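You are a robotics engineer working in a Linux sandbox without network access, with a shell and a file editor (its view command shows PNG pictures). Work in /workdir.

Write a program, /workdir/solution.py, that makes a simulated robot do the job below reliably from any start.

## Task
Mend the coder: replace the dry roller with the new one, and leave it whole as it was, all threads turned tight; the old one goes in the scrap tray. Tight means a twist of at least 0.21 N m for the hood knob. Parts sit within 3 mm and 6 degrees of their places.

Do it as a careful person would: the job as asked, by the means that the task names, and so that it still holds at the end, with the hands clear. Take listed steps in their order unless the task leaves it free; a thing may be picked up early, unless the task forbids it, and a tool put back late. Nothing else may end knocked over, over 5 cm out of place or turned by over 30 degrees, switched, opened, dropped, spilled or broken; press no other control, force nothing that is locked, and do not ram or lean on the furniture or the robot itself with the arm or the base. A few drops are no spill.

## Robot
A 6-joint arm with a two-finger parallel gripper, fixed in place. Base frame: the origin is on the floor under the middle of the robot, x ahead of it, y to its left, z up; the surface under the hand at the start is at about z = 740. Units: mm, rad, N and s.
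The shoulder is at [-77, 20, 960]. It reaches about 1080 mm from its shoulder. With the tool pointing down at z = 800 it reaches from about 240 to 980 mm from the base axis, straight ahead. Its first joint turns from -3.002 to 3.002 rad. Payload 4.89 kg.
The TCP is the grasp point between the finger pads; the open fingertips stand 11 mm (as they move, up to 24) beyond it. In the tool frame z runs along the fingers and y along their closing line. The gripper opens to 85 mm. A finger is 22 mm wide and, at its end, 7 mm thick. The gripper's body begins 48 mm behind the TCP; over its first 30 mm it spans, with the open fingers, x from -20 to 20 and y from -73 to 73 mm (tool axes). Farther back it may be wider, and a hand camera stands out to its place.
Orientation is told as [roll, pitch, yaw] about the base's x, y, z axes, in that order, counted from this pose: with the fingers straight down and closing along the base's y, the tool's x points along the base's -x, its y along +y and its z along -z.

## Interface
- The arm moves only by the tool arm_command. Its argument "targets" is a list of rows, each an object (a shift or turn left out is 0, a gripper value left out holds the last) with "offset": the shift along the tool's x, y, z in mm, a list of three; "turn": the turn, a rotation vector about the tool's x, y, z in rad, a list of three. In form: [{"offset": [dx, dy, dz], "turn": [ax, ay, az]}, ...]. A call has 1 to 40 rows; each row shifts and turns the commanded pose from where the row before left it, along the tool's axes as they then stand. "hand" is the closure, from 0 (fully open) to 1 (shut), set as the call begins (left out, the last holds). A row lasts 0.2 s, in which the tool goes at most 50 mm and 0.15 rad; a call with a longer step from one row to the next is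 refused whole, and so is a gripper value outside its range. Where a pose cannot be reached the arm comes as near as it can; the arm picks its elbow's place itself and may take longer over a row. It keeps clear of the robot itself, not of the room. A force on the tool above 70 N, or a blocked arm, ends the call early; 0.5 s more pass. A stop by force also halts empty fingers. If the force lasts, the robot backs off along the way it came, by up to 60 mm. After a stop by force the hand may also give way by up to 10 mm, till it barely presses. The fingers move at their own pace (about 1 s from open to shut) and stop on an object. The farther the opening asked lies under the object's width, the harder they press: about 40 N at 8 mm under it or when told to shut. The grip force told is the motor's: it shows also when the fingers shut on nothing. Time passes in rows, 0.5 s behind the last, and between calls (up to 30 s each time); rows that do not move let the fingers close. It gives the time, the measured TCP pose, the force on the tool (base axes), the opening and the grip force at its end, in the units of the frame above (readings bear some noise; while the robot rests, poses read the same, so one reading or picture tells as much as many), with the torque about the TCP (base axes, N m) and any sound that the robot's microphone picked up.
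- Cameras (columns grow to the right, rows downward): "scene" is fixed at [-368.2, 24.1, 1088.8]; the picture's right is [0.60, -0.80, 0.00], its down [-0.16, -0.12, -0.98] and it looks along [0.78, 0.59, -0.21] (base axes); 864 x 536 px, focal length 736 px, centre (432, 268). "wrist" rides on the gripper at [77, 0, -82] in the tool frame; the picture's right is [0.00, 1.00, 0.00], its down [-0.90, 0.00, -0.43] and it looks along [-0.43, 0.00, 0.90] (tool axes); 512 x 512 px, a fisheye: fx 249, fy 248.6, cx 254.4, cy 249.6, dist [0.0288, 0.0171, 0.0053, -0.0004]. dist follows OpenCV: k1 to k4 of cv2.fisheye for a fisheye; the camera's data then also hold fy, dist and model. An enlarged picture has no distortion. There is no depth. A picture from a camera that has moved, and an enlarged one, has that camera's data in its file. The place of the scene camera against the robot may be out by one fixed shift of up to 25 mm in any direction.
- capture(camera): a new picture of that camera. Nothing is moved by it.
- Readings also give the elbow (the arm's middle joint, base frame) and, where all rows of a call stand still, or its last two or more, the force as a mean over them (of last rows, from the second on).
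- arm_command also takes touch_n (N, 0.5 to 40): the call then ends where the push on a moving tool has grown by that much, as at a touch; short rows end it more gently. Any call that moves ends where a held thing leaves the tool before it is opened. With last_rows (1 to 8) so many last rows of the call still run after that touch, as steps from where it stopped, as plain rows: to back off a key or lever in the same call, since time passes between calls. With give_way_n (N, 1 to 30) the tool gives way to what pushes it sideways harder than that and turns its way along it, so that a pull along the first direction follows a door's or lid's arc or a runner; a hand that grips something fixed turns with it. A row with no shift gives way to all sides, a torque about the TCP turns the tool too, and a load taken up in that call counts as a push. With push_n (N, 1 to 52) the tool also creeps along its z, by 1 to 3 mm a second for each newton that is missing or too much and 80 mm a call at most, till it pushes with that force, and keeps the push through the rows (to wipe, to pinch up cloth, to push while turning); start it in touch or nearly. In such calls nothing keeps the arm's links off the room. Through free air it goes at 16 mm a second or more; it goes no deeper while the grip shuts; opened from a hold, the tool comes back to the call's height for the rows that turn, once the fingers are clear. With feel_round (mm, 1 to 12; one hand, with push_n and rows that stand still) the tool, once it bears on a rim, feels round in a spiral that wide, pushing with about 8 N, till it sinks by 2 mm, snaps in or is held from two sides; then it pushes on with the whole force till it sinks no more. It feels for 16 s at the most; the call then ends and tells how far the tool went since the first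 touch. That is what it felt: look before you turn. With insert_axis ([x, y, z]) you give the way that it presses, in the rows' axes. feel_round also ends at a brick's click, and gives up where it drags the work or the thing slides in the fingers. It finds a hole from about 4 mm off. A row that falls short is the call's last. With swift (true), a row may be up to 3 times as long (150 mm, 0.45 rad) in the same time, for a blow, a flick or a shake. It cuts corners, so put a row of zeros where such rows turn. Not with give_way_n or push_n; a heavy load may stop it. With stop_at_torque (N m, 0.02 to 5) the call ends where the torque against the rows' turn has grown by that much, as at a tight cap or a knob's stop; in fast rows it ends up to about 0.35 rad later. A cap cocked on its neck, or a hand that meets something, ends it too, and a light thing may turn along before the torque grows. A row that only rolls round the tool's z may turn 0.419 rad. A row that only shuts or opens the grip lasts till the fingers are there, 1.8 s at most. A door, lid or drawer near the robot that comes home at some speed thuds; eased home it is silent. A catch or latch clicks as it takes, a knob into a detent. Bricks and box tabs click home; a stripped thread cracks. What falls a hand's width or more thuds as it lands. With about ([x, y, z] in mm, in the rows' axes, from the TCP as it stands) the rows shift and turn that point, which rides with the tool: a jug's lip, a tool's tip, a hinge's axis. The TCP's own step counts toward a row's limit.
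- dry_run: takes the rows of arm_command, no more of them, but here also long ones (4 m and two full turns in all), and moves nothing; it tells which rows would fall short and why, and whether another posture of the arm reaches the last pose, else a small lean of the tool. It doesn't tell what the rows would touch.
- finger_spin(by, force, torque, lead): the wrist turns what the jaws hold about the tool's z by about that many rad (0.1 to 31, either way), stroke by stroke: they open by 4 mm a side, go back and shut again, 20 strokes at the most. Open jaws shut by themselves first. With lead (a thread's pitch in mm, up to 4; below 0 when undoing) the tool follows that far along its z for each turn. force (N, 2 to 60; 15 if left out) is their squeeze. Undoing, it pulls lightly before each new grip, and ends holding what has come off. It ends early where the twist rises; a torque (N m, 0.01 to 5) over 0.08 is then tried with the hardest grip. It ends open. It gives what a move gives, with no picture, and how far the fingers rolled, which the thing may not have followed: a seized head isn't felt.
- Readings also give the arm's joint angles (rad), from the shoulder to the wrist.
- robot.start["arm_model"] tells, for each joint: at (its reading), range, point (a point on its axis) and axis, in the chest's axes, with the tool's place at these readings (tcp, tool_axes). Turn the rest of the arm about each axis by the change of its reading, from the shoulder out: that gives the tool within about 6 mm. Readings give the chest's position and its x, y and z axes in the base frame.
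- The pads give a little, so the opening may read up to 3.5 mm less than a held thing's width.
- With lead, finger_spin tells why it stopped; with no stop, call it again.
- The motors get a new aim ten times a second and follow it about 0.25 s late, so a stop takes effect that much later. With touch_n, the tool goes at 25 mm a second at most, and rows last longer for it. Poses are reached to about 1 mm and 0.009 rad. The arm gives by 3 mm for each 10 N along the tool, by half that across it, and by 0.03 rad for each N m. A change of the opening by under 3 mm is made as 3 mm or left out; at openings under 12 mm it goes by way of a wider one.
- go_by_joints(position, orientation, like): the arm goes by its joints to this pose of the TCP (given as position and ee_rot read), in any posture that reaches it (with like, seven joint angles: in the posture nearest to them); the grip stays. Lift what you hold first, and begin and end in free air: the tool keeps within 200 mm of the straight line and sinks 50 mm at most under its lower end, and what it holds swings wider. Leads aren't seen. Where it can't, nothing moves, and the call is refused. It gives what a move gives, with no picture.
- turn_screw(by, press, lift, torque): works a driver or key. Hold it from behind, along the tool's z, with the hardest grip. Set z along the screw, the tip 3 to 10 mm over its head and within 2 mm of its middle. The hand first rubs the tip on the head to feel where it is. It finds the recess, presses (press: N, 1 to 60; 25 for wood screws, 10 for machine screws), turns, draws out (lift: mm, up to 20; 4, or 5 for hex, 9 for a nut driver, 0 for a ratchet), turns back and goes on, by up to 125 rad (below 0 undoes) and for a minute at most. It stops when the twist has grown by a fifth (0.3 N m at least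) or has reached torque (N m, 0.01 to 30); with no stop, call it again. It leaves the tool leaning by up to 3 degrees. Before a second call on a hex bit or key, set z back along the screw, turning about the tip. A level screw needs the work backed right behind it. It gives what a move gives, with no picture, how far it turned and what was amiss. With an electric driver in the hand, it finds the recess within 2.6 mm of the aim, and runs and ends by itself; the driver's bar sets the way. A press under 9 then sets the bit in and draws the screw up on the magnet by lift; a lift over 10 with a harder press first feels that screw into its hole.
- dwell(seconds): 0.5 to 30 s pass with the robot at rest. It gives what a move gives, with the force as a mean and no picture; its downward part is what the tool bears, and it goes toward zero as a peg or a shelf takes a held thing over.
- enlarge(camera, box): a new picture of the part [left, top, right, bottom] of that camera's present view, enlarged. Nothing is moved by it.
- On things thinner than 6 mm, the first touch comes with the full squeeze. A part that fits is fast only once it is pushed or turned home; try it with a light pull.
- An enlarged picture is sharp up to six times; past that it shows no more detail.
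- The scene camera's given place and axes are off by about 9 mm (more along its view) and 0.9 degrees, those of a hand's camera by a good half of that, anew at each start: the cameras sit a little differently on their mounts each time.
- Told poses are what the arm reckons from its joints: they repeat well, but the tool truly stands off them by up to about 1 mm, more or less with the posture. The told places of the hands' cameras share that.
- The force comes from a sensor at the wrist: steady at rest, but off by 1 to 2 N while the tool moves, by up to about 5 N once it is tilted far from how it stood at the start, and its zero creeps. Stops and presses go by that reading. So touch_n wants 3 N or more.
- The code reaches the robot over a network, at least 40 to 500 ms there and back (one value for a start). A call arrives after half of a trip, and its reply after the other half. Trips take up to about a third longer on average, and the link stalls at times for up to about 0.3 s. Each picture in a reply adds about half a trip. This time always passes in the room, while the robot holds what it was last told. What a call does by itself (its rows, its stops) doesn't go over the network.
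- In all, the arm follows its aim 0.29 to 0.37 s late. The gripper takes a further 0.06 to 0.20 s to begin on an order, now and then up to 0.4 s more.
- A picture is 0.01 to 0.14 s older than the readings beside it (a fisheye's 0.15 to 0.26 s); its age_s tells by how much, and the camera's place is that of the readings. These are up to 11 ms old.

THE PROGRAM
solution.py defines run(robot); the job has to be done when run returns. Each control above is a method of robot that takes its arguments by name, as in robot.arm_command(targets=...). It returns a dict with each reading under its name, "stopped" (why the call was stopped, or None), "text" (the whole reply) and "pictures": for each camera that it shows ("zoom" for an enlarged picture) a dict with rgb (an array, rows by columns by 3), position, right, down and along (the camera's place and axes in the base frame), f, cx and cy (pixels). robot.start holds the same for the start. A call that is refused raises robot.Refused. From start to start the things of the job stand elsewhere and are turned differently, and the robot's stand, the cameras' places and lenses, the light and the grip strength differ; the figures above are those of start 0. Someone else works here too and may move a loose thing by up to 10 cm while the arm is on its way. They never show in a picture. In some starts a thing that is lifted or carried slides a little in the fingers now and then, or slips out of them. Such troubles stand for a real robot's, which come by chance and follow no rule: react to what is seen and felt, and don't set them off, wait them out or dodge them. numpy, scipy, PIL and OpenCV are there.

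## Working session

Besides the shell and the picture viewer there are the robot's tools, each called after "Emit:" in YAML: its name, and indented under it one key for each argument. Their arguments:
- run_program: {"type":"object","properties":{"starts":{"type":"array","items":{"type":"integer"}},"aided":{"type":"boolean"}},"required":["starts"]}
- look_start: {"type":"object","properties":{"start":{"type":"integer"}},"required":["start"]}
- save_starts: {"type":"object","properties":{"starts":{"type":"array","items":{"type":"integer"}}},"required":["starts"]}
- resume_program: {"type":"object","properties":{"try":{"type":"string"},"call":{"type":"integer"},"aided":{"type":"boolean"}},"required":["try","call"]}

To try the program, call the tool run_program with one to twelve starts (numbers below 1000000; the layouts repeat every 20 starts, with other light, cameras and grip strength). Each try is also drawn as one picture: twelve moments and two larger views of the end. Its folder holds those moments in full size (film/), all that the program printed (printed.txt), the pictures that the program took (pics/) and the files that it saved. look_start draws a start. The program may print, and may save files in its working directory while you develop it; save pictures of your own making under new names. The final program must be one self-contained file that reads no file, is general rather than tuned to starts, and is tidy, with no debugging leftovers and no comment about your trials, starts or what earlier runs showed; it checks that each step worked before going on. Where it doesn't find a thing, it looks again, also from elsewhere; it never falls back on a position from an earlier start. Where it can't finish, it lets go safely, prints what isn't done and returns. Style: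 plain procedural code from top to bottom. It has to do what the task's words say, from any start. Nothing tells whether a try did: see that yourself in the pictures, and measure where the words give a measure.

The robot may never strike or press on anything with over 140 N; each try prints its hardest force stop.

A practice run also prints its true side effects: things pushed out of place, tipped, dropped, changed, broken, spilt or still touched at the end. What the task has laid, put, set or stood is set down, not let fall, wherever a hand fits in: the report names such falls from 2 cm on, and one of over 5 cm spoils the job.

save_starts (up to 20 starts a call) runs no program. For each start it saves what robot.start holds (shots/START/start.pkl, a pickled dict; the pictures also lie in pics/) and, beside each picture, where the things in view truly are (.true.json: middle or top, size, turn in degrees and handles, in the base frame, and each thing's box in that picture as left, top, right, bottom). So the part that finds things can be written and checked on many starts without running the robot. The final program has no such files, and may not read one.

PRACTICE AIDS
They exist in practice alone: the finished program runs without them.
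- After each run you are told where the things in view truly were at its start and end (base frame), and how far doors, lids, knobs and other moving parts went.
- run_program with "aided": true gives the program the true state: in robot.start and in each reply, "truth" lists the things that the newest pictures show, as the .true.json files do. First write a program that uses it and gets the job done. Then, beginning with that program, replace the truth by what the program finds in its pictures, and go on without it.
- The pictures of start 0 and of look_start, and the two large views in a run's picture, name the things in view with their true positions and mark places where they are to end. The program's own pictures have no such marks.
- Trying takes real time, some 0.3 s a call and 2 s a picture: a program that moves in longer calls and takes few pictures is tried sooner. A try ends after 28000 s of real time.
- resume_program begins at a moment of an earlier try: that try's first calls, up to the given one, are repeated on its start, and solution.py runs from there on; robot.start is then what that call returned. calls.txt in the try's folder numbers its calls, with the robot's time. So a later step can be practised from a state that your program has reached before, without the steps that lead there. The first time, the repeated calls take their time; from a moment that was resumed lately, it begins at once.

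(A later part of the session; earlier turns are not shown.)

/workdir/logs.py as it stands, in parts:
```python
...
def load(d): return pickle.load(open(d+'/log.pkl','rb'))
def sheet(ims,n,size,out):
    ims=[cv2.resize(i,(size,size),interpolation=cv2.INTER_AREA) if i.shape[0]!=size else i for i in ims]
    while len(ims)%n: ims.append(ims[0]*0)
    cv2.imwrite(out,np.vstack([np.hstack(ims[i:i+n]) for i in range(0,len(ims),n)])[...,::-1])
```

View /workdir/w/a.png

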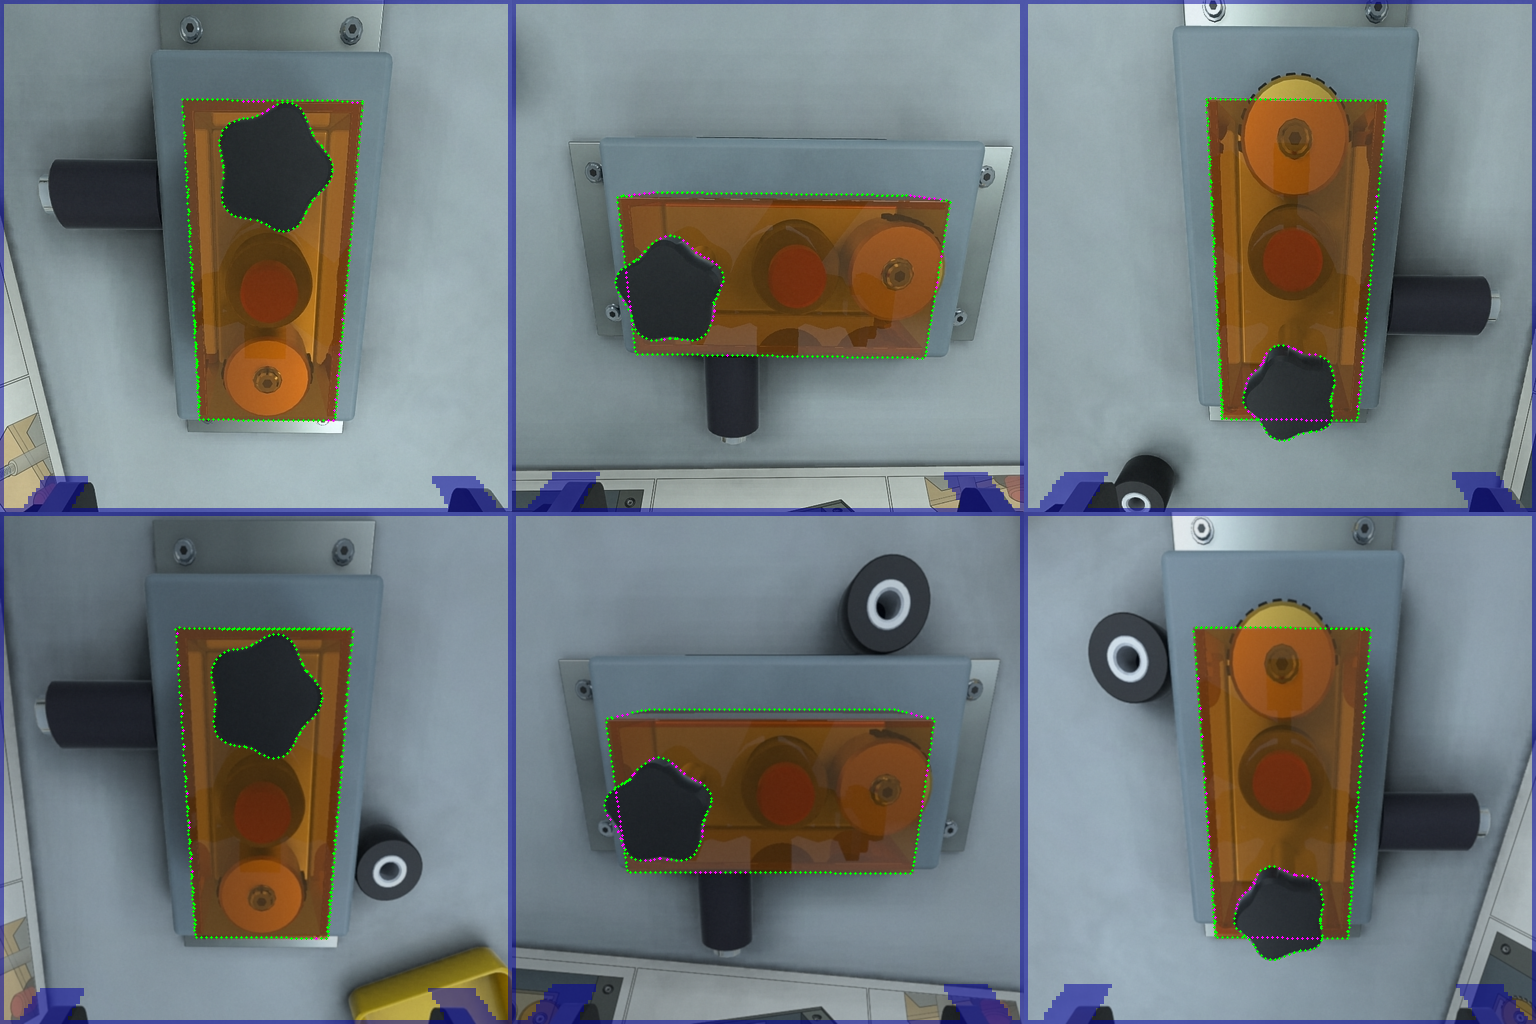

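```bash
cd /workdir && ls && cat src/a_head.py && cat src/b_vision.py
```

```text
dev.py
exp.py
lib0.py
logs.py
mont.py
pics
pk3.py
runs
shots
show.py
solution.py
src
start0
t1.py
w
"""Replace the dry ink roller of the carton coder.

Knob, hood and cap come off and wait on the bench, the dry roller goes into the
scrap tray, the new roller goes on, and the coder is closed and screwed tight.
Every part is found by fitting its shape to pictures of the wrist camera, before
it is gripped, while it is held and after it has been put in place.

Units are mm, rad and N. A pose is a pair (middle, rotation matrix). The coder's
frame has its origin on the bench under the hood's middle, x toward the knob and
y toward the leaflet behind it.
"""
import cv2
import numpy as np
from scipy.spatial.transform import Rotation

UP = np.array([0.0, 0.0, 1.0])
FINGERS_DOWN = np.diag([-1.0, 1.0, -1.0])
CAMERA_IN_TOOL = np.array([77.0, 0.0, -82.0])

cell = {}


# ---------------------------------------------------------------- the parts

def ring(radius, z, count=40):
    a = np.linspace(0, 2 * np.pi, count, endpoint=False)
    return np.column_stack([radius * np.cos(a), radius * np.sin(a), np.full(count, z)])


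def lathe(*profile):
    return np.vstack([ring(radius, z) for radius, z in profile])


def block(xs, ys, zs):
    return np.array([[x, y, z] for x in xs for y in ys for z in zs], float)


def knob_pieces(R=15.5, A=1.5, ZB=-2.0, CH=1.2, CB=1.2, NK=8.0):
    """The neck, and the five-lobed head as convex wedges."""
    edges = np.radians([-24, -16, -8, 0, 8, 16, 24, 32, 40, 48])
    pieces = [lathe((NK, -12), (NK, ZB))]
    for lobe in np.arange(5) * 2 * np.pi / 5:
        for a in (edges[:7], edges[6:8], edges[7:9], edges[8:]):
            radius = R + A * np.cos(5 * a)
            rim = [[(r - inset) * np.cos(b + lobe), (r - inset) * np.sin(b + lobe), z]
                   for r, b in zip(radius, a) for inset, z in ((CB, ZB), (0, ZB + CB), (0, 12 - CH), (CH, 12))]
            pieces.append(np.array(rim + [[0, 0, ZB], [0, 0, 12]]))
    return pieces


def hood_pieces():
    """The top, the two sides and the one end wall."""
    return [block((-56, 56), (-28, 28), (27, 30)), block((-56, 56), (-28, -25), (-30, 27)),
            block((-56, 56), (25, 28), (-30, 27)), block((53, 56), (-25, 25), (-30, 27))]


def tray_pieces():
    return [np.vstack([ring(8, z, 12) + [x, y, 0] for x in (-57, 57) for y in (-42, 42) for z in (-15, 15)])]


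ROLLER_PIECES = [lathe((17.2, -15.5), (18, -14.7), (18, 14.7), (17.2, 15.5))]
ROLLER_HUBS = [(ring(9, 16), UP, 0.0), (ring(9, -16), -UP, 0.0)]

# pieces: convex solids about the part's middle. marks: flat spots of another shade, as
# (outline, the way it faces, its shade). seat: the middle's place in the coder's frame.
PARTS = {
    "knob": dict(colour="black", pieces=knob_pieces(), marks=[], width=32, height=24, radius=17, seat=(36, 0, 108)),
    "hood": dict(colour="amber", pieces=hood_pieces(), marks=[], width=56, height=60, radius=63, seat=(0, 0, 66)),
    "cap": dict(colour="red", pieces=[lathe((11, -7), (11, 5.5), (9.5, 7))], marks=[],
                width=22, height=14, radius=11, seat=(-6, 0, 82)),
    "dry roller": dict(colour="grey", pieces=ROLLER_PIECES, marks=ROLLER_HUBS,
                       width=36, height=32, radius=18, seat=(-6, 0, 58)),
    "new roller": dict(colour="black", pieces=ROLLER_PIECES, marks=ROLLER_HUBS,
                       width=36, height=32, radius=18, seat=(-6, 0, 58)),
    "tray": dict(colour="yellow", pieces=tray_pieces(), marks=[], width=100, height=30, radius=80),
}


# ---------------------------------------------------------------- geometry

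def turned(vector):
    return Rotation.from_rotvec(vector).as_matrix()


def unit(vector):
    return vector / np.maximum(np.linalg.norm(vector, axis=-1, keepdims=True), 1e-9)


def wrapped(angle):
    return (angle + np.pi) % (2 * np.pi) - np.pi


def placed(pose, points):
    return pose[0] + np.asarray(points, float) @ pose[1].T


def local(pose, points):
    return (np.asarray(points, float) - pose[0]) @ pose[1]


def tool_axes(angles):
    return Rotation.from_euler("xyz", angles).as_matrix() @ FINGERS_DOWN


def finger_reach(opening):
    """How far the fingertips stand beyond the TCP."""
    return np.sqrt(57 ** 2 - (opening / 2 - 6) ** 2) - 33


# ---------------------------------------------------------------- pictures

def as_view(picture, reading=None):
    """A picture with its camera; a wrist picture also notes how the hand stood."""
    view = dict(picture, axes=np.column_stack([picture["right"], picture["down"], picture["along"]]), maps={})
    if reading is not None:
        view["tool"] = (np.array(reading["position"], float), tool_axes(reading["ee_rot"]))
        view["opening"] = reading["gripper_width"]
    return view


def camera_pose(view, mount=None):
    if "tool" not in view:
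        return view["position"], view["axes"]
    mount = cell["mount"] if mount is None else mount
    return view["position"] + view["axes"] @ mount[:3], view["axes"] @ turned(mount[3:])


def fisheye_radius(view, angle):
    return angle * np.polyval([*view["dist"][::-1], 1], angle ** 2)


def project(view, points, mount=None):
    q = local(camera_pose(view, mount), points)
    if view.get("model") == "fisheye":
        spread = np.maximum(np.hypot(q[..., 0], q[..., 1]), 1e-9)
        scale = fisheye_radius(view, np.arctan2(spread, q[..., 2])) / spread
    else:
        scale = 1 / np.maximum(q[..., 2], 5)
    return q[..., :2] * scale[..., None] * [view["f"], view.get("fy", view["f"])] + [view["cx"] - 0.5, view["cy"] - 0.5]


def rays(view, pixels):
    q = (np.asarray(pixels, float) - [view["cx"] - 0.5, view["cy"] - 0.5]) / [view["f"], view.get("fy", view["f"])]
    depth = np.ones(q.shape[:-1])
    if view.get("model") == "fisheye":
        radius = np.maximum(np.linalg.norm(q, axis=-1), 1e-9)
        angles = np.linspace(0, 1.5, 300)
        depth = radius / np.tan(np.interp(radius, fisheye_radius(view, angles), angles))
    return unit(np.concatenate([q, depth[..., None]], axis=-1)) @ camera_pose(view)[1].T


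def on_level(view, pixels, z):
    eye, way = camera_pose(view)[0], rays(view, pixels)
    return eye + way * ((z - eye[2]) / np.minimum(way[..., 2], -0.02))[..., None]


def usable(view, pixels):
    """Which pixels lie in the picture and show something other than the hand."""
    height, width = view["rgb"].shape[:2]
    good = (pixels > 3).all(axis=-1) & (pixels < [width - 4, height - 4]).all(axis=-1)
    if "tool" not in view:
        return good
    way = rays(view, pixels)
    if view.get("model") == "fisheye":
        good &= way @ view["along"] > 0.47
    eye, way = local(view["tool"], camera_pose(view)[0]), way @ view["tool"][1]
    half, tip = view["opening"] / 2, finger_reach(view["opening"])
    for x in (20, 12, 0, -12):
        hit = eye + way * ((x - eye[0]) / np.minimum(way[..., 0], -1e-3))[..., None]
        side, back = np.abs(hit[..., 1]), tip - hit[..., 2]
        inner = np.interp(back, [0, 36, tip + 44, tip + 46], [half - 1, half - 1, 10, 0])
        good &= ~((back > (36 if x == 20 else -2)) & (side >= inner) & (side < half + 10 + np.maximum(back - 15, 0)))
    return good


def usable_map(view):
    if "usable" not in view["maps"]:
        height, width = view["rgb"].shape[:2]
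        coarse = usable(view, np.stack(np.meshgrid(np.arange(1.5, width, 4), np.arange(1.5, height, 4)), axis=-1))
        view["maps"]["usable"] = cv2.resize(coarse.astype(np.uint8), (width, height), interpolation=cv2.INTER_NEAREST) > 0
    return view["maps"]["usable"]


def balanced(view):
    """The picture with the colour cast taken out, scaled so that the bench is about 1."""
    if "balanced" not in view["maps"]:
        rgb = cv2.GaussianBlur(view["rgb"].astype(np.float32), (0, 0), 1.0)
        some = rgb[::4, ::4][usable_map(view)[::4, ::4]]
        pale = some[some.min(axis=1) >= np.minimum(0.7 * some.max(axis=1), np.percentile(some.min(axis=1), 95))]
        bright = pale[pale[:, 1] >= 0.75 * np.percentile(pale[:, 1], 90)]
        view["maps"]["balanced"] = rgb / np.maximum(np.median(bright, axis=0), 1)
    return view["maps"]["balanced"]


def shade(view, colour):
    """A picture that steps up at the edge of a thing of that colour."""
    if colour not in view["maps"]:
        weights = {"black": (-0.4, -0.3, -0.3), "grey": (1.0, -0.5, -1.5), "red": (1, -1, 0),
                   "amber": (1.6, -1.4, -0.2), "yellow": (0.5, 0.5, -1)}[colour]
        view["maps"][colour] = balanced(view) @ np.array(weights, np.float32)
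    return view["maps"][colour]


def coloured(view, colour):
    """The pixels that have the colour of a part."""
    red, green, blue = np.moveaxis(balanced(view), -1, 0)
    warm, yellow = (red - green) / (red + 0.05), (green - blue) / (red + 0.05)
    mask = {"black": (red < 0.45) & (np.abs(red - blue) < 0.12),
            "grey": (green > 0.3) & (green < 0.9) & (warm + yellow > 0.06) & (warm + yellow < 0.3),
            "red": (warm > 0.4) & (yellow < 0.13),
            "amber": (warm > 0.27) & (yellow > 0.1),
            "yellow": (warm < 0.27) & (yellow > 0.4)}[colour]
    return mask & usable_map(view)


def sampled(image, pixels):
    pixels = pixels.astype(np.float32)
    return cv2.remap(image, pixels[..., 0], pixels[..., 1], cv2.INTER_LINEAR, borderMode=cv2.BORDER_REPLICATE)


# ---------------------------------------------------------------- fitting shapes to pictures

def drawn(view, name, pose):
    """The part as it would show in shade(), and the corners of its pieces' outlines."""
    part = PARTS[name]
    image = np.zeros(view["rgb"].shape[:2], np.uint8)
    eye = local(pose, camera_pose(view)[0])
    shapes = [(piece, None) for piece in part["pieces"]]
    shapes += [(mark, level) for mark, facing, level in part["marks"] if unit(eye - mark.mean(axis=0)) @ facing > 0.25]
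    pixels = np.clip(project(view, placed(pose, np.vstack([shape for shape, _ in shapes]))), -4000, 4000)
    outlines = []
    for (shape, level), corners in zip(shapes, np.split(pixels, np.cumsum([len(s) for s, _ in shapes]))):
        order = cv2.convexHull(corners.astype(np.float32), returnPoints=False)[:, 0]
        outlines.append((shape[order], corners[order], level is not None))
        polygon = np.round(corners[order] * 8).astype(np.int32)
        if name == "hood" and level is None:
            image += cv2.fillConvexPoly(np.zeros_like(image), polygon, 1, shift=3) * ((200 - image) // 3 * 2)
        else:
            cv2.fillConvexPoly(image, polygon, 200 if level is None else round(200 * level), shift=3)
    return image, outlines


def edge_points(view, name, pose):
    """Points of the part that should lie on an edge, with the picture's direction out of its colour."""
    image, outlines = drawn(view, name, pose)
    points, normals, on_mark = [], [], []
    for corners, pixels, is_mark in outlines:
        steps = np.roll(pixels, -1, axis=0) - pixels
        ends = np.concatenate([[0], np.cumsum(np.linalg.norm(steps, axis=1))])
        marks = np.arange(2, ends[-1], max(5, ends[-1] / 200))
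        side = np.searchsorted(ends, marks, side="right") - 1
        share = ((marks - ends[side]) / (ends[side + 1] - ends[side]))[:, None]
        points.append(corners[side] * (1 - share) + np.roll(corners, -1, axis=0)[side] * share)
        normals.append(unit(steps[side]) @ [[0, -1], [1, 0]] * (-1 if is_mark else 1))
        on_mark.append(np.full(len(side), is_mark))
    points, normals, on_mark = np.vstack(points), np.vstack(normals), np.concatenate(on_mark)
    if len(points) == 0:
        return points, normals
    pixels = project(view, placed(pose, points))
    free = on_mark | (sampled(image, (pixels + 2.2 * normals)[None])[0] == 0)
    keep = free & usable(view, pixels) & usable(view, pixels + 4 * normals)
    return points[keep], normals[keep]


def matched_edges(view, name, pose, reach):
    """For each edge point of the part, where within reach the picture has that edge."""
    points, normals = edge_points(view, name, pose)
    if len(points) == 0:
        return points, normals, normals, np.zeros(0)
    pixels = project(view, placed(pose, points))
    per_mm = view["f"] / np.linalg.norm(pose[0] - view["position"])
    span = int(np.clip(reach * per_mm, 2, 60)) + 2
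    offsets = np.arange(-span, span + 1)
    profile = sampled(shade(view, PARTS[name]["colour"]), pixels[:, None] + offsets[:, None] * normals[:, None])
    drop = profile[:, :-2] - profile[:, 2:]
    peak = (drop[:, 1:-1] >= drop[:, :-2]) & (drop[:, 1:-1] > drop[:, 2:])
    merit = drop[:, 1:-1] * peak * np.exp(-(offsets[2:-2] / span) ** 2)
    best, rows = merit.argmax(axis=1) + 1, np.arange(len(points))
    before, at, after = drop[rows, best - 1], drop[rows, best], drop[rows, best + 1]
    offset = offsets[best + 1] + 0.5 * (after - before) / np.maximum(2 * at - before - after, 1e-6)
    return points, normals / per_mm, pixels + offset[:, None] * normals, 1.0 * (merit.max(axis=1) > 0.025)


def fit(views, poses, play, reaches=(4, 2, 1, 0.6), mount_play=(1e-4,) * 6):
    """Move the named parts, and if allowed the camera on its mount, till the edges match.

    play is how far a part is expected to be off: along, then about, the axes of its pose.
    Gives the poses, the mount, and each part's share of edge points that were matched.
    """
    names = list(poses)
    spread = np.concatenate([play] * len(names) + [mount_play])
    x = np.zeros(len(spread))

    def pose_at(x, name):
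        step = x[6 * names.index(name):][:6]
        return placed(poses[name], step[:3]), poses[name][1] @ turned(step[3:])

    def misses(x, edges):
        return np.concatenate([np.sum((project(view, placed(pose_at(x, name), points), cell["mount"] + x[-6:]) - found) * normals, axis=1)
                               for view, name, (points, normals, found, _) in edges])

    for reach in reaches:
        shifted = [dict(view, position=pose[0], axes=pose[1]) for view in views
                   for pose in [(view["position"] + view["axes"] @ x[-6:-3], view["axes"] @ turned(x[-3:]))]]
        edges = [(view, name, matched_edges(seen, name, pose_at(x, name), reach))
                 for view, seen in zip(views, shifted) for name in names]
        valid = np.concatenate([edge[2][3] for edge in edges])
        miss = misses(x, edges)
        slopes = np.column_stack([(misses(x + step, edges) - miss) * 1e3 for step in np.diag(spread) * 1e-3])
        change = np.zeros(len(x))
        for scale in np.array([1, 0.6, 0.35, 0.25, 0.25]) * reach:
            weight = valid / (1 + ((miss + slopes @ change) / scale) ** 2) ** 2 / max(0.5, scale * 2) ** 2
            change = -np.linalg.solve(slopes.T @ (slopes * weight[:, None]) + np.eye(len(x)), slopes.T @ (weight * miss) + x / spread)
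        x = x + change * spread
    hits = (np.abs(miss + slopes @ change) < 0.5) * valid
    owner = np.concatenate([[name] * len(edge[0]) for _, name, edge in edges] + [[]])
    shares = {name: hits[owner == name].sum() / max(np.sum(owner == name), 40) for name in names}
    return {name: pose_at(x, name) for name in names}, cell["mount"] + x[-6:], shares
```

```bash
cd /workdir && cat dev.py logs.py t1.py lib0.py exp.py
```

```text
import glob,pickle,time
exec(open('/workdir/src/a_head.py').read()); exec(open('/workdir/src/b_vision.py').read())
from logs import *
np.set_printoptions(precision=2,suppress=True,linewidth=200)
cell['mount']=np.zeros(6)
TN={'knob':'hood knob','hood':'amber hood','cap':'red retaining cap','dry roller':'dry roller','new roller':'new roller','tray':'scrap tray'}
def V(e): return as_view(e['pic'],dict(position=e['pos'],ee_rot=Rotation.from_matrix(e['R']@FINGERS_DOWN).as_euler('xyz'),gripper_width=e['w']))
def T(e,n):
    t=e['truth'][TN[n]]; return np.array(t['centre']),turned(UP*np.radians(t['yaw']))
def overlay(v,poses,reach=1):
    im=v['rgb'].copy(); im[~usable_map(v)]=im[~usable_map(v)]//2+np.array([0,0,80],np.uint8)
    for n,p in poses.items():
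        pts,nr,f,ok=matched_edges(v,n,p,reach); px=project(v,placed(p,pts))
        for a,b,c,o in zip(px,f,nr,ok): cv2.circle(im,tuple(np.round(a*8).astype(int)),8,(0,255,0) if o and abs((a-b)@c)<.5 else (255,0,255),-1,shift=3)
    return im
import pickle,glob,numpy as np,cv2
def load(d): return pickle.load(open(d+'/log.pkl','rb'))
def sheet(ims,n,size,out):
    ims=[cv2.resize(i,(size,size),interpolation=cv2.INTER_AREA) if i.shape[0]!=size else i for i in ims]
    while len(ims)%n: ims.append(ims[0]*0)
    cv2.imwrite(out,np.vstack([np.hstack(ims[i:i+n]) for i in range(0,len(ims),n)])[...,::-1])
exec(open('dev.py').read())
ims=[];M={}
for d in sorted(glob.glob('runs/01[34]_*')):
    L=load(d); E=[e for e in L if e['tag']=='_cal']; vs=[V(e) for e in E]
    cell['mount']=np.zeros(6); t=time.time()
    P0={n:T(L[0],n) for n in('hood','knob')}
    P,m,sh=fit(vs,P0,(5,5,.01,1e-4,1e-4,.1),(12,8,5,3,2,1,.6),(6,6,6,.012,.012,.012)); cell['mount']=m; M[d]=m
    print(d[5:],m[:3],m[3:]*1000,*[(n,P[n][0]-P0[n][0],round(np.degrees(Rotation.from_matrix(P0[n][1].T@P[n][1]).as_rotvec()[2]),2).item(),round(sh[n],2).item()) for n in P],round(time.time()-t,1))
    if len(ims)<6: ims+=[overlay(v,P) for v in vs]
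sheet(ims,3,512,'w/a.png'); pickle.dump(M,open('w/mounts.pkl','wb'))
import numpy as np, cv2, pickle, json
from scipy.spatial.transform import Rotation as Rot
R0=np.diag([-1.,1.,-1.])
S={}
def tool_R(r): return Rot.from_euler('xyz',r['ee_rot']).as_matrix()@R0
def down_R(yaw): return Rot.from_euler('z',yaw).as_matrix()@R0
def call(name,**kw):
    r=getattr(S['robot'],name)(**kw)
    S['n']=S.get('n',0)+1
    if 'position' in r:
        S['r']=r
        extra=[l for l in r['text'].split('\n') if l.split(':')[0] not in ('time','position','ee_rot','ft_force','mean force','torque','gripper_width','grasp_force','joint angles','elbow','chest position','chest axes',"joints allow a turn about the tool's z of")]
        print(S['n'],name,{k:v for k,v in kw.items() if k!='targets'},'t',r['time'],r['position'],r['ee_rot'],'F',r.get('mean force',r['ft_force']),'T',r['torque'],'w',r['gripper_width'],r['grasp_force'],'j7',r['joint angles'][6],(r['stopped'] or '')[:0],[e.replace('stopped in row','row').replace('the force on the tool changed by as much as was asked; the commanded pose now lies on the row\'s line, as far along as the tool got','TOUCH')[:250] for e in extra] or '')
    return r
def pos(): return np.array(S['r']['position'],float)
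def rot(): return tool_R(S['r'])
def rows_to(p,R,step=45,turn=0.14):
    p0,Ra=S.get('cmd') or (pos(),rot())
    S['cmd']=(p,R)
    rv=Rot.from_matrix(Ra.T@R).as_rotvec()
    if abs(rv[2])>1 and abs(S['r']['joint angles'][6]+rv[2])>2.9: rv=rv*(1-2*np.pi/np.linalg.norm(rv))
    n=int(max(1,np.ceil(np.linalg.norm(p-p0)/step),np.ceil(np.linalg.norm(rv)/turn)))
    return [{'offset':((Ra@Rot.from_rotvec(rv*i/n).as_matrix()).T@(p-p0)/n).tolist(),'turn':(rv/n).tolist()} for i in range(n)]
def go(p,R=None,step=45,fine=0,**kw):
    p=np.array(p,float); R=rot() if R is None else R
    p0=(S.get('cmd') or (pos(),))[0]
    r=call('arm_command',targets=rows_to(p,R,step),**kw)
    if r['stopped']:
        d=(p-p0)/max(1e-9,np.linalg.norm(p-p0)); S['cmd']=(p0+d*((pos()-p0)@d),R)
    if not kw and np.linalg.norm(S['r']['ft_force'])<2: S['cmd']=(S['cmd'][0]+(pos()-S['cmd'][0])*[.3,.3,.6],R)
    print('      err',(pos()-S['cmd'][0]).round(1),(1000*Rot.from_matrix(rot()@R.T).as_rotvec()).round(0))
    assert np.linalg.norm(pos()-S['cmd'][0])<20
    return r
def sync(): S['cmd']=(pos(),rot())
def tr(*names):
    r=cap('scene')
    print('   truth',[(t['name'],t['centre'],t['yaw'],t['tilt']) for t in r.get('truth',[]) if 'centre' in t and t['name'] not in('leaflet','scrap tray')])
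def still(n=3,**kw): return call('arm_command',targets=[{'offset':[0,0,0]}]*n,**kw)
def hand(w,n=1): return still(n,hand=float(np.clip(1-w/85,0,1)))
def zoom(box,cam='wrist'): return call('enlarge',camera=cam,box=[int(np.clip(b,0,512 if cam=='wrist' else (864,536)[i%2])) for i,b in enumerate(box)])
def cap(cam='wrist'): return call('capture',camera=cam)
def proj(pic,P):
    d=np.array(P)-pic['position']; x,y,z=d@pic['right'],d@pic['down'],d@pic['along']
    if pic.get('model')=='fisheye':
        r=np.hypot(x,y); t=np.arctan2(r,z); k=pic['dist']; td=t*(1+k[0]*t**2+k[1]*t**4+k[2]*t**6+k[3]*t**8)
        return np.array([pic['cx']+pic['f']*td*x/r,pic['cy']+pic['fy']*td*y/r])
    return np.array([pic['cx']+pic['f']*x/z,pic['cy']+pic['f']*y/z])
def zoom_at(P,half,cam='wrist'):
    if cam=='scene': pic=S['robot'].start['pictures']['scene']
    else:
        R=rot(); pic=dict(S['robot'].start['pictures']['wrist']); pic.update(position=pos()+R@[77,0,-82],right=R@[0,1,0],down=R@[-.9025,0,-.4309],along=R@[-.4309,0,.9025])
    u=proj(pic,P); return zoom([u[0]-half,u[1]-half,u[0]+half,u[1]+half],cam)
def truth(name,r=None):
    for t in (r or S['r'])['truth']:
        if t['name']==name and 'centre' in t: return t
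Z=np.array([0,0,1.])
LOG=[]
def shot(tag,P=None,half=80):
    still(1)
    r=cap() if P is None else zoom_at(P,half)
    t=cap('scene')['truth'] if tag[0]!='_' else []
    T={x['name']:x for x in t+r['truth'] if 'centre' in x}
    S['T'].update(T)
    LOG.append(dict(tag=tag,pic=list(r['pictures'].values())[0],truth=T,pos=pos(),R=rot(),w=S['r']['gripper_width']))
    print('   shot',tag,[(k,x['centre'],x['yaw'],x['tilt']) for k,x in T.items() if k!='leaflet'])
def at(n): p=np.array(S['T'][n]['centre']); p[2]=0; return p
def held(w):
    if abs(S['r']['gripper_width']-w)>4: raise ValueError('lost')
def carry(p,R=None,**kw):
    w=S['r']['gripper_width']; r=go(p,R,**kw); held(w)
import sys
def run(robot):
    out=sys.stdout; sys.stdout=open('log.txt','w')
    try: job(robot)
    except (ValueError,AssertionError) as e:
        print('TROUBLE',repr(e)); call('dwell',seconds=2); shot('trouble')
    finally: pickle.dump(LOG,open('log.pkl','wb')); sys.stdout.close(); sys.stdout=out; print(LOG[-1]['tag'])
def job(robot):
    S['robot']=robot;S['r']=robot.start;S['T']={x['name']:x for x in robot.start['truth'] if 'centre' in x}
    c=at('amber hood'); yaw=np.radians(S['T']['amber hood']['yaw'])
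    U=np.array([np.cos(yaw),np.sin(yaw),0]);V=np.array([-U[1],U[0],0])
    k=c+36*U; s=c-6*U; R=down_R(yaw); Rq=down_R(yaw+np.pi/2); Rh=down_R(yaw+np.pi)
    go(c-60*V+Z*1040,Rq); shot('survey')
    for i,Q in enumerate((Rh,Rq,R)):
        go(c+Z*925-Q[:,0]*40,Q); shot('_cal',c+Z*836,110)
    go(k+Z*895,Rq,hand=1); shot('_knobnear',k+Z*855,60); go(k+Z*875,Rq,touch_n=4)
    go(k+Z*895,Rq); hand(55); go(k+Z*866,Rq)
    for i in range(6):
        r=call('finger_spin',by=-25,force=20,lead=-1.25); sync()
        if r['gripper_width']<40: break
        go(k+Z*(pos()[2]-1.8),down_R(r['ee_rot'][2]))
    carry(k+Z*910,Rq); shot('knob_held',k+Z*890,90)
    taken=[(at('new roller'),75),(at('scrap tray'),130)]
    def spot(rad):
        best=min(((np.hypot(u,v),u,v) for u in range(-200,201,10) for v in range(-260,-119,10) if all(np.linalg.norm(c+u*U+v*V-p)>r+rad for p,r in taken)))
        p=c+best[1]*U+best[2]*V; taken.append((p,rad+50)); return p
    def put(p,z,w,R):
        carry(p+Z*pos()[2],R); carry(p+Z*(z+15)); carry(p+Z*(z-10),touch_n=4); hand(w); go(p+Z*900)
    def pick(name,z,w,R):
        for i in range(3):
            p=at(name); go(p+Z*900-R[:,0]*40,R,hand=0); shot('find '+name); p=at(name); shot('_near '+name,p+Z*760,110 if w>50 else 50)
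            go(p+Z*880,R,hand=1-min(85,w+26)/85); go(p+Z*(z+45)); shot('hover '+name)
            if np.linalg.norm(p-at(name))<3: break
            print('MOVED'); go(p+Z*880)
        go(p+Z*z); hand(w-8); held(w); carry(p+Z*(930 if w>50 else 905)); 
    put(spot(20),772,55,Rq)
    go(c+Z*900,R,hand=0); go(c+Z*830); hand(48); carry(c+Z*850,step=10); carry(c+Z*930); shot('hood_held',c+Z*930,170)
    put(spot(60),794,85,R)
    go(s+Z*890,R,hand=.47); shot('_open',s+Z*815,80); go(s+Z*841); hand(14); carry(s+Z*860,step=5); carry(s+Z*895); shot('cap_held',s+Z*875,70)
    put(spot(15),766,45,R)
    go(s+Z*890,R,hand=.3); shot('_old',s+Z*815,80); go(s+Z*815); hand(28); carry(s+Z*840,step=10); carry(s+Z*905); shot('old_held',s+Z*887,90)
    carry(at('scrap tray')+Z*905-R[:,0]*70); shot('tray')
    put(at('scrap tray'),778,50,R)
    pick('new roller',773,36,Rq); carry(s+Z*905,R); carry(s+Z*880); shot('new_held',s+Z*862,90)
    def seat(p,z0,z1):
        carry(p+Z*z0); carry(p+Z*(z1-6),touch_n=5,step=10)
        if pos()[2]>z1+1.5: still(5,push_n=12,feel_round=5); sync()
    seat(s,862,815); hand(55); go(s+Z*890); shot('new_on',s+Z*815,80)
    pick('red retaining cap',766,22,R); carry(s+Z*905,R); carry(s+Z*880); shot('cap_held2',s+Z*860,70)
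    seat(s,860,841); hand(45); go(s+Z*890); shot('cap_on',s+Z*815,80)
    pick('amber hood',794,56,R); carry(c+Z*930,R); shot('hood_held2',c+Z*930,170)
    seat(c,900,830); hand(85); go(c+Z*900); shot('hood_on',c+Z*836,130)
    pick('hood knob',770,32,Rq); carry(k+Z*905,Rq); shot('knob_held2',k+Z*885,90)
    seat(k,890,873)
    for i in range(6):
        r=call('finger_spin',by=25,force=20,lead=1.25,torque=0.35); sync()
        if 'stopped' in r['text']: break
    go(k+Z*905,Rq,hand=0); shot('done',k+Z*850,70)
```

```bash
cd /workdir && cat > t2.py <<'E'
from logs import *
import sys
L=load(sys.argv[1])
ims=[]
for e in L:
    im=e['pic']['rgb'].copy(); print(e['tag'],im.shape,round(e['pic']['f']),e['pos'],e['w'])
    im=cv2.resize(im,(384,384),interpolation=cv2.INTER_AREA); cv2.putText(im,e['tag'],(5,20),0,.6,(255,0,0),2); ims.append(im)
sheet(ims[:16],4,384,'w/a.png'); sheet(ims[16:],5,384,'w/b.png')
E
python t2.py runs/013_start0
```

```text
survey (512, 512, 3) 249 [ 383.9  560.4 1040.1] 85.2
_cal (512, 512, 3) 466 [343.6 619.7 925.1] 85.2
_cal (512, 512, 3) 466 [383.9 660.3 925.3] 85.2
_cal (512, 512, 3) 466 [424.4 620.1 925.1] 85.2
_knobnear (512, 512, 3) 1003 [421.  620.2 894.7] 0.0
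knob_held (512, 512, 3) 614 [419.5 620.2 911. ] 31.6
hood_held (512, 512, 3) 119 [383.8 619.8 929.1] 56.0
_open (512, 512, 3) 745 [377.7 619.8 890.6] 45.2
cap_held (512, 512, 3) 824 [378.  619.7 894.5] 22.0
_old (512, 512, 3) 745 [377.4 620.  890.5] 59.6
old_held (512, 512, 3) 610 [377.8 619.6 904.9] 36.0
tray (512, 512, 3) 249 [134.9 576.1 905. ] 36.0
find new roller (512, 512, 3) 249 [535.2 565.9 901. ] 85.2
_near new roller (512, 512, 3) 1144 [535.2 565.9 900.9] 85.2
new_held (512, 512, 3) 611 [377.7 620.  880.6] 36.0
new_on (512, 512, 3) 745 [378.1 620.4 889.5] 54.8
find red retaining cap (512, 512, 3) 249 [504.4 469.9 899.5] 84.8
_near red retaining cap (512, 512, 3) 1144 [504.4 469.9 899.5] 84.8
cap_held2 (512, 512, 3) 825 [378.2 619.9 879.9] 21.6
cap_on (512, 512, 3) 745 [377.8 619.7 890.5] 44.8
find amber hood (512, 512, 3) 249 [293.9 491.3 900.3] 84.8
_near amber hood (512, 512, 3) 454 [293.9 491.3 900.3] 84.8
hood_held2 (512, 512, 3) 155 [384.1 620.2 930.1] 56.0
hood_on (512, 512, 3) 404 [384.4 620.3 900. ] 85.2
find hood knob (512, 512, 3) 249 [385.1 540.7 899.4] 85.2
_near hood knob (512, 512, 3) 1147 [385.1 540.7 899.4] 85.2
knob_held2 (512, 512, 3) 613 [420.  620.3 905.1] 31.6
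done (512, 512, 3) 856 [420.1 619.8 904.7] 85.2
```

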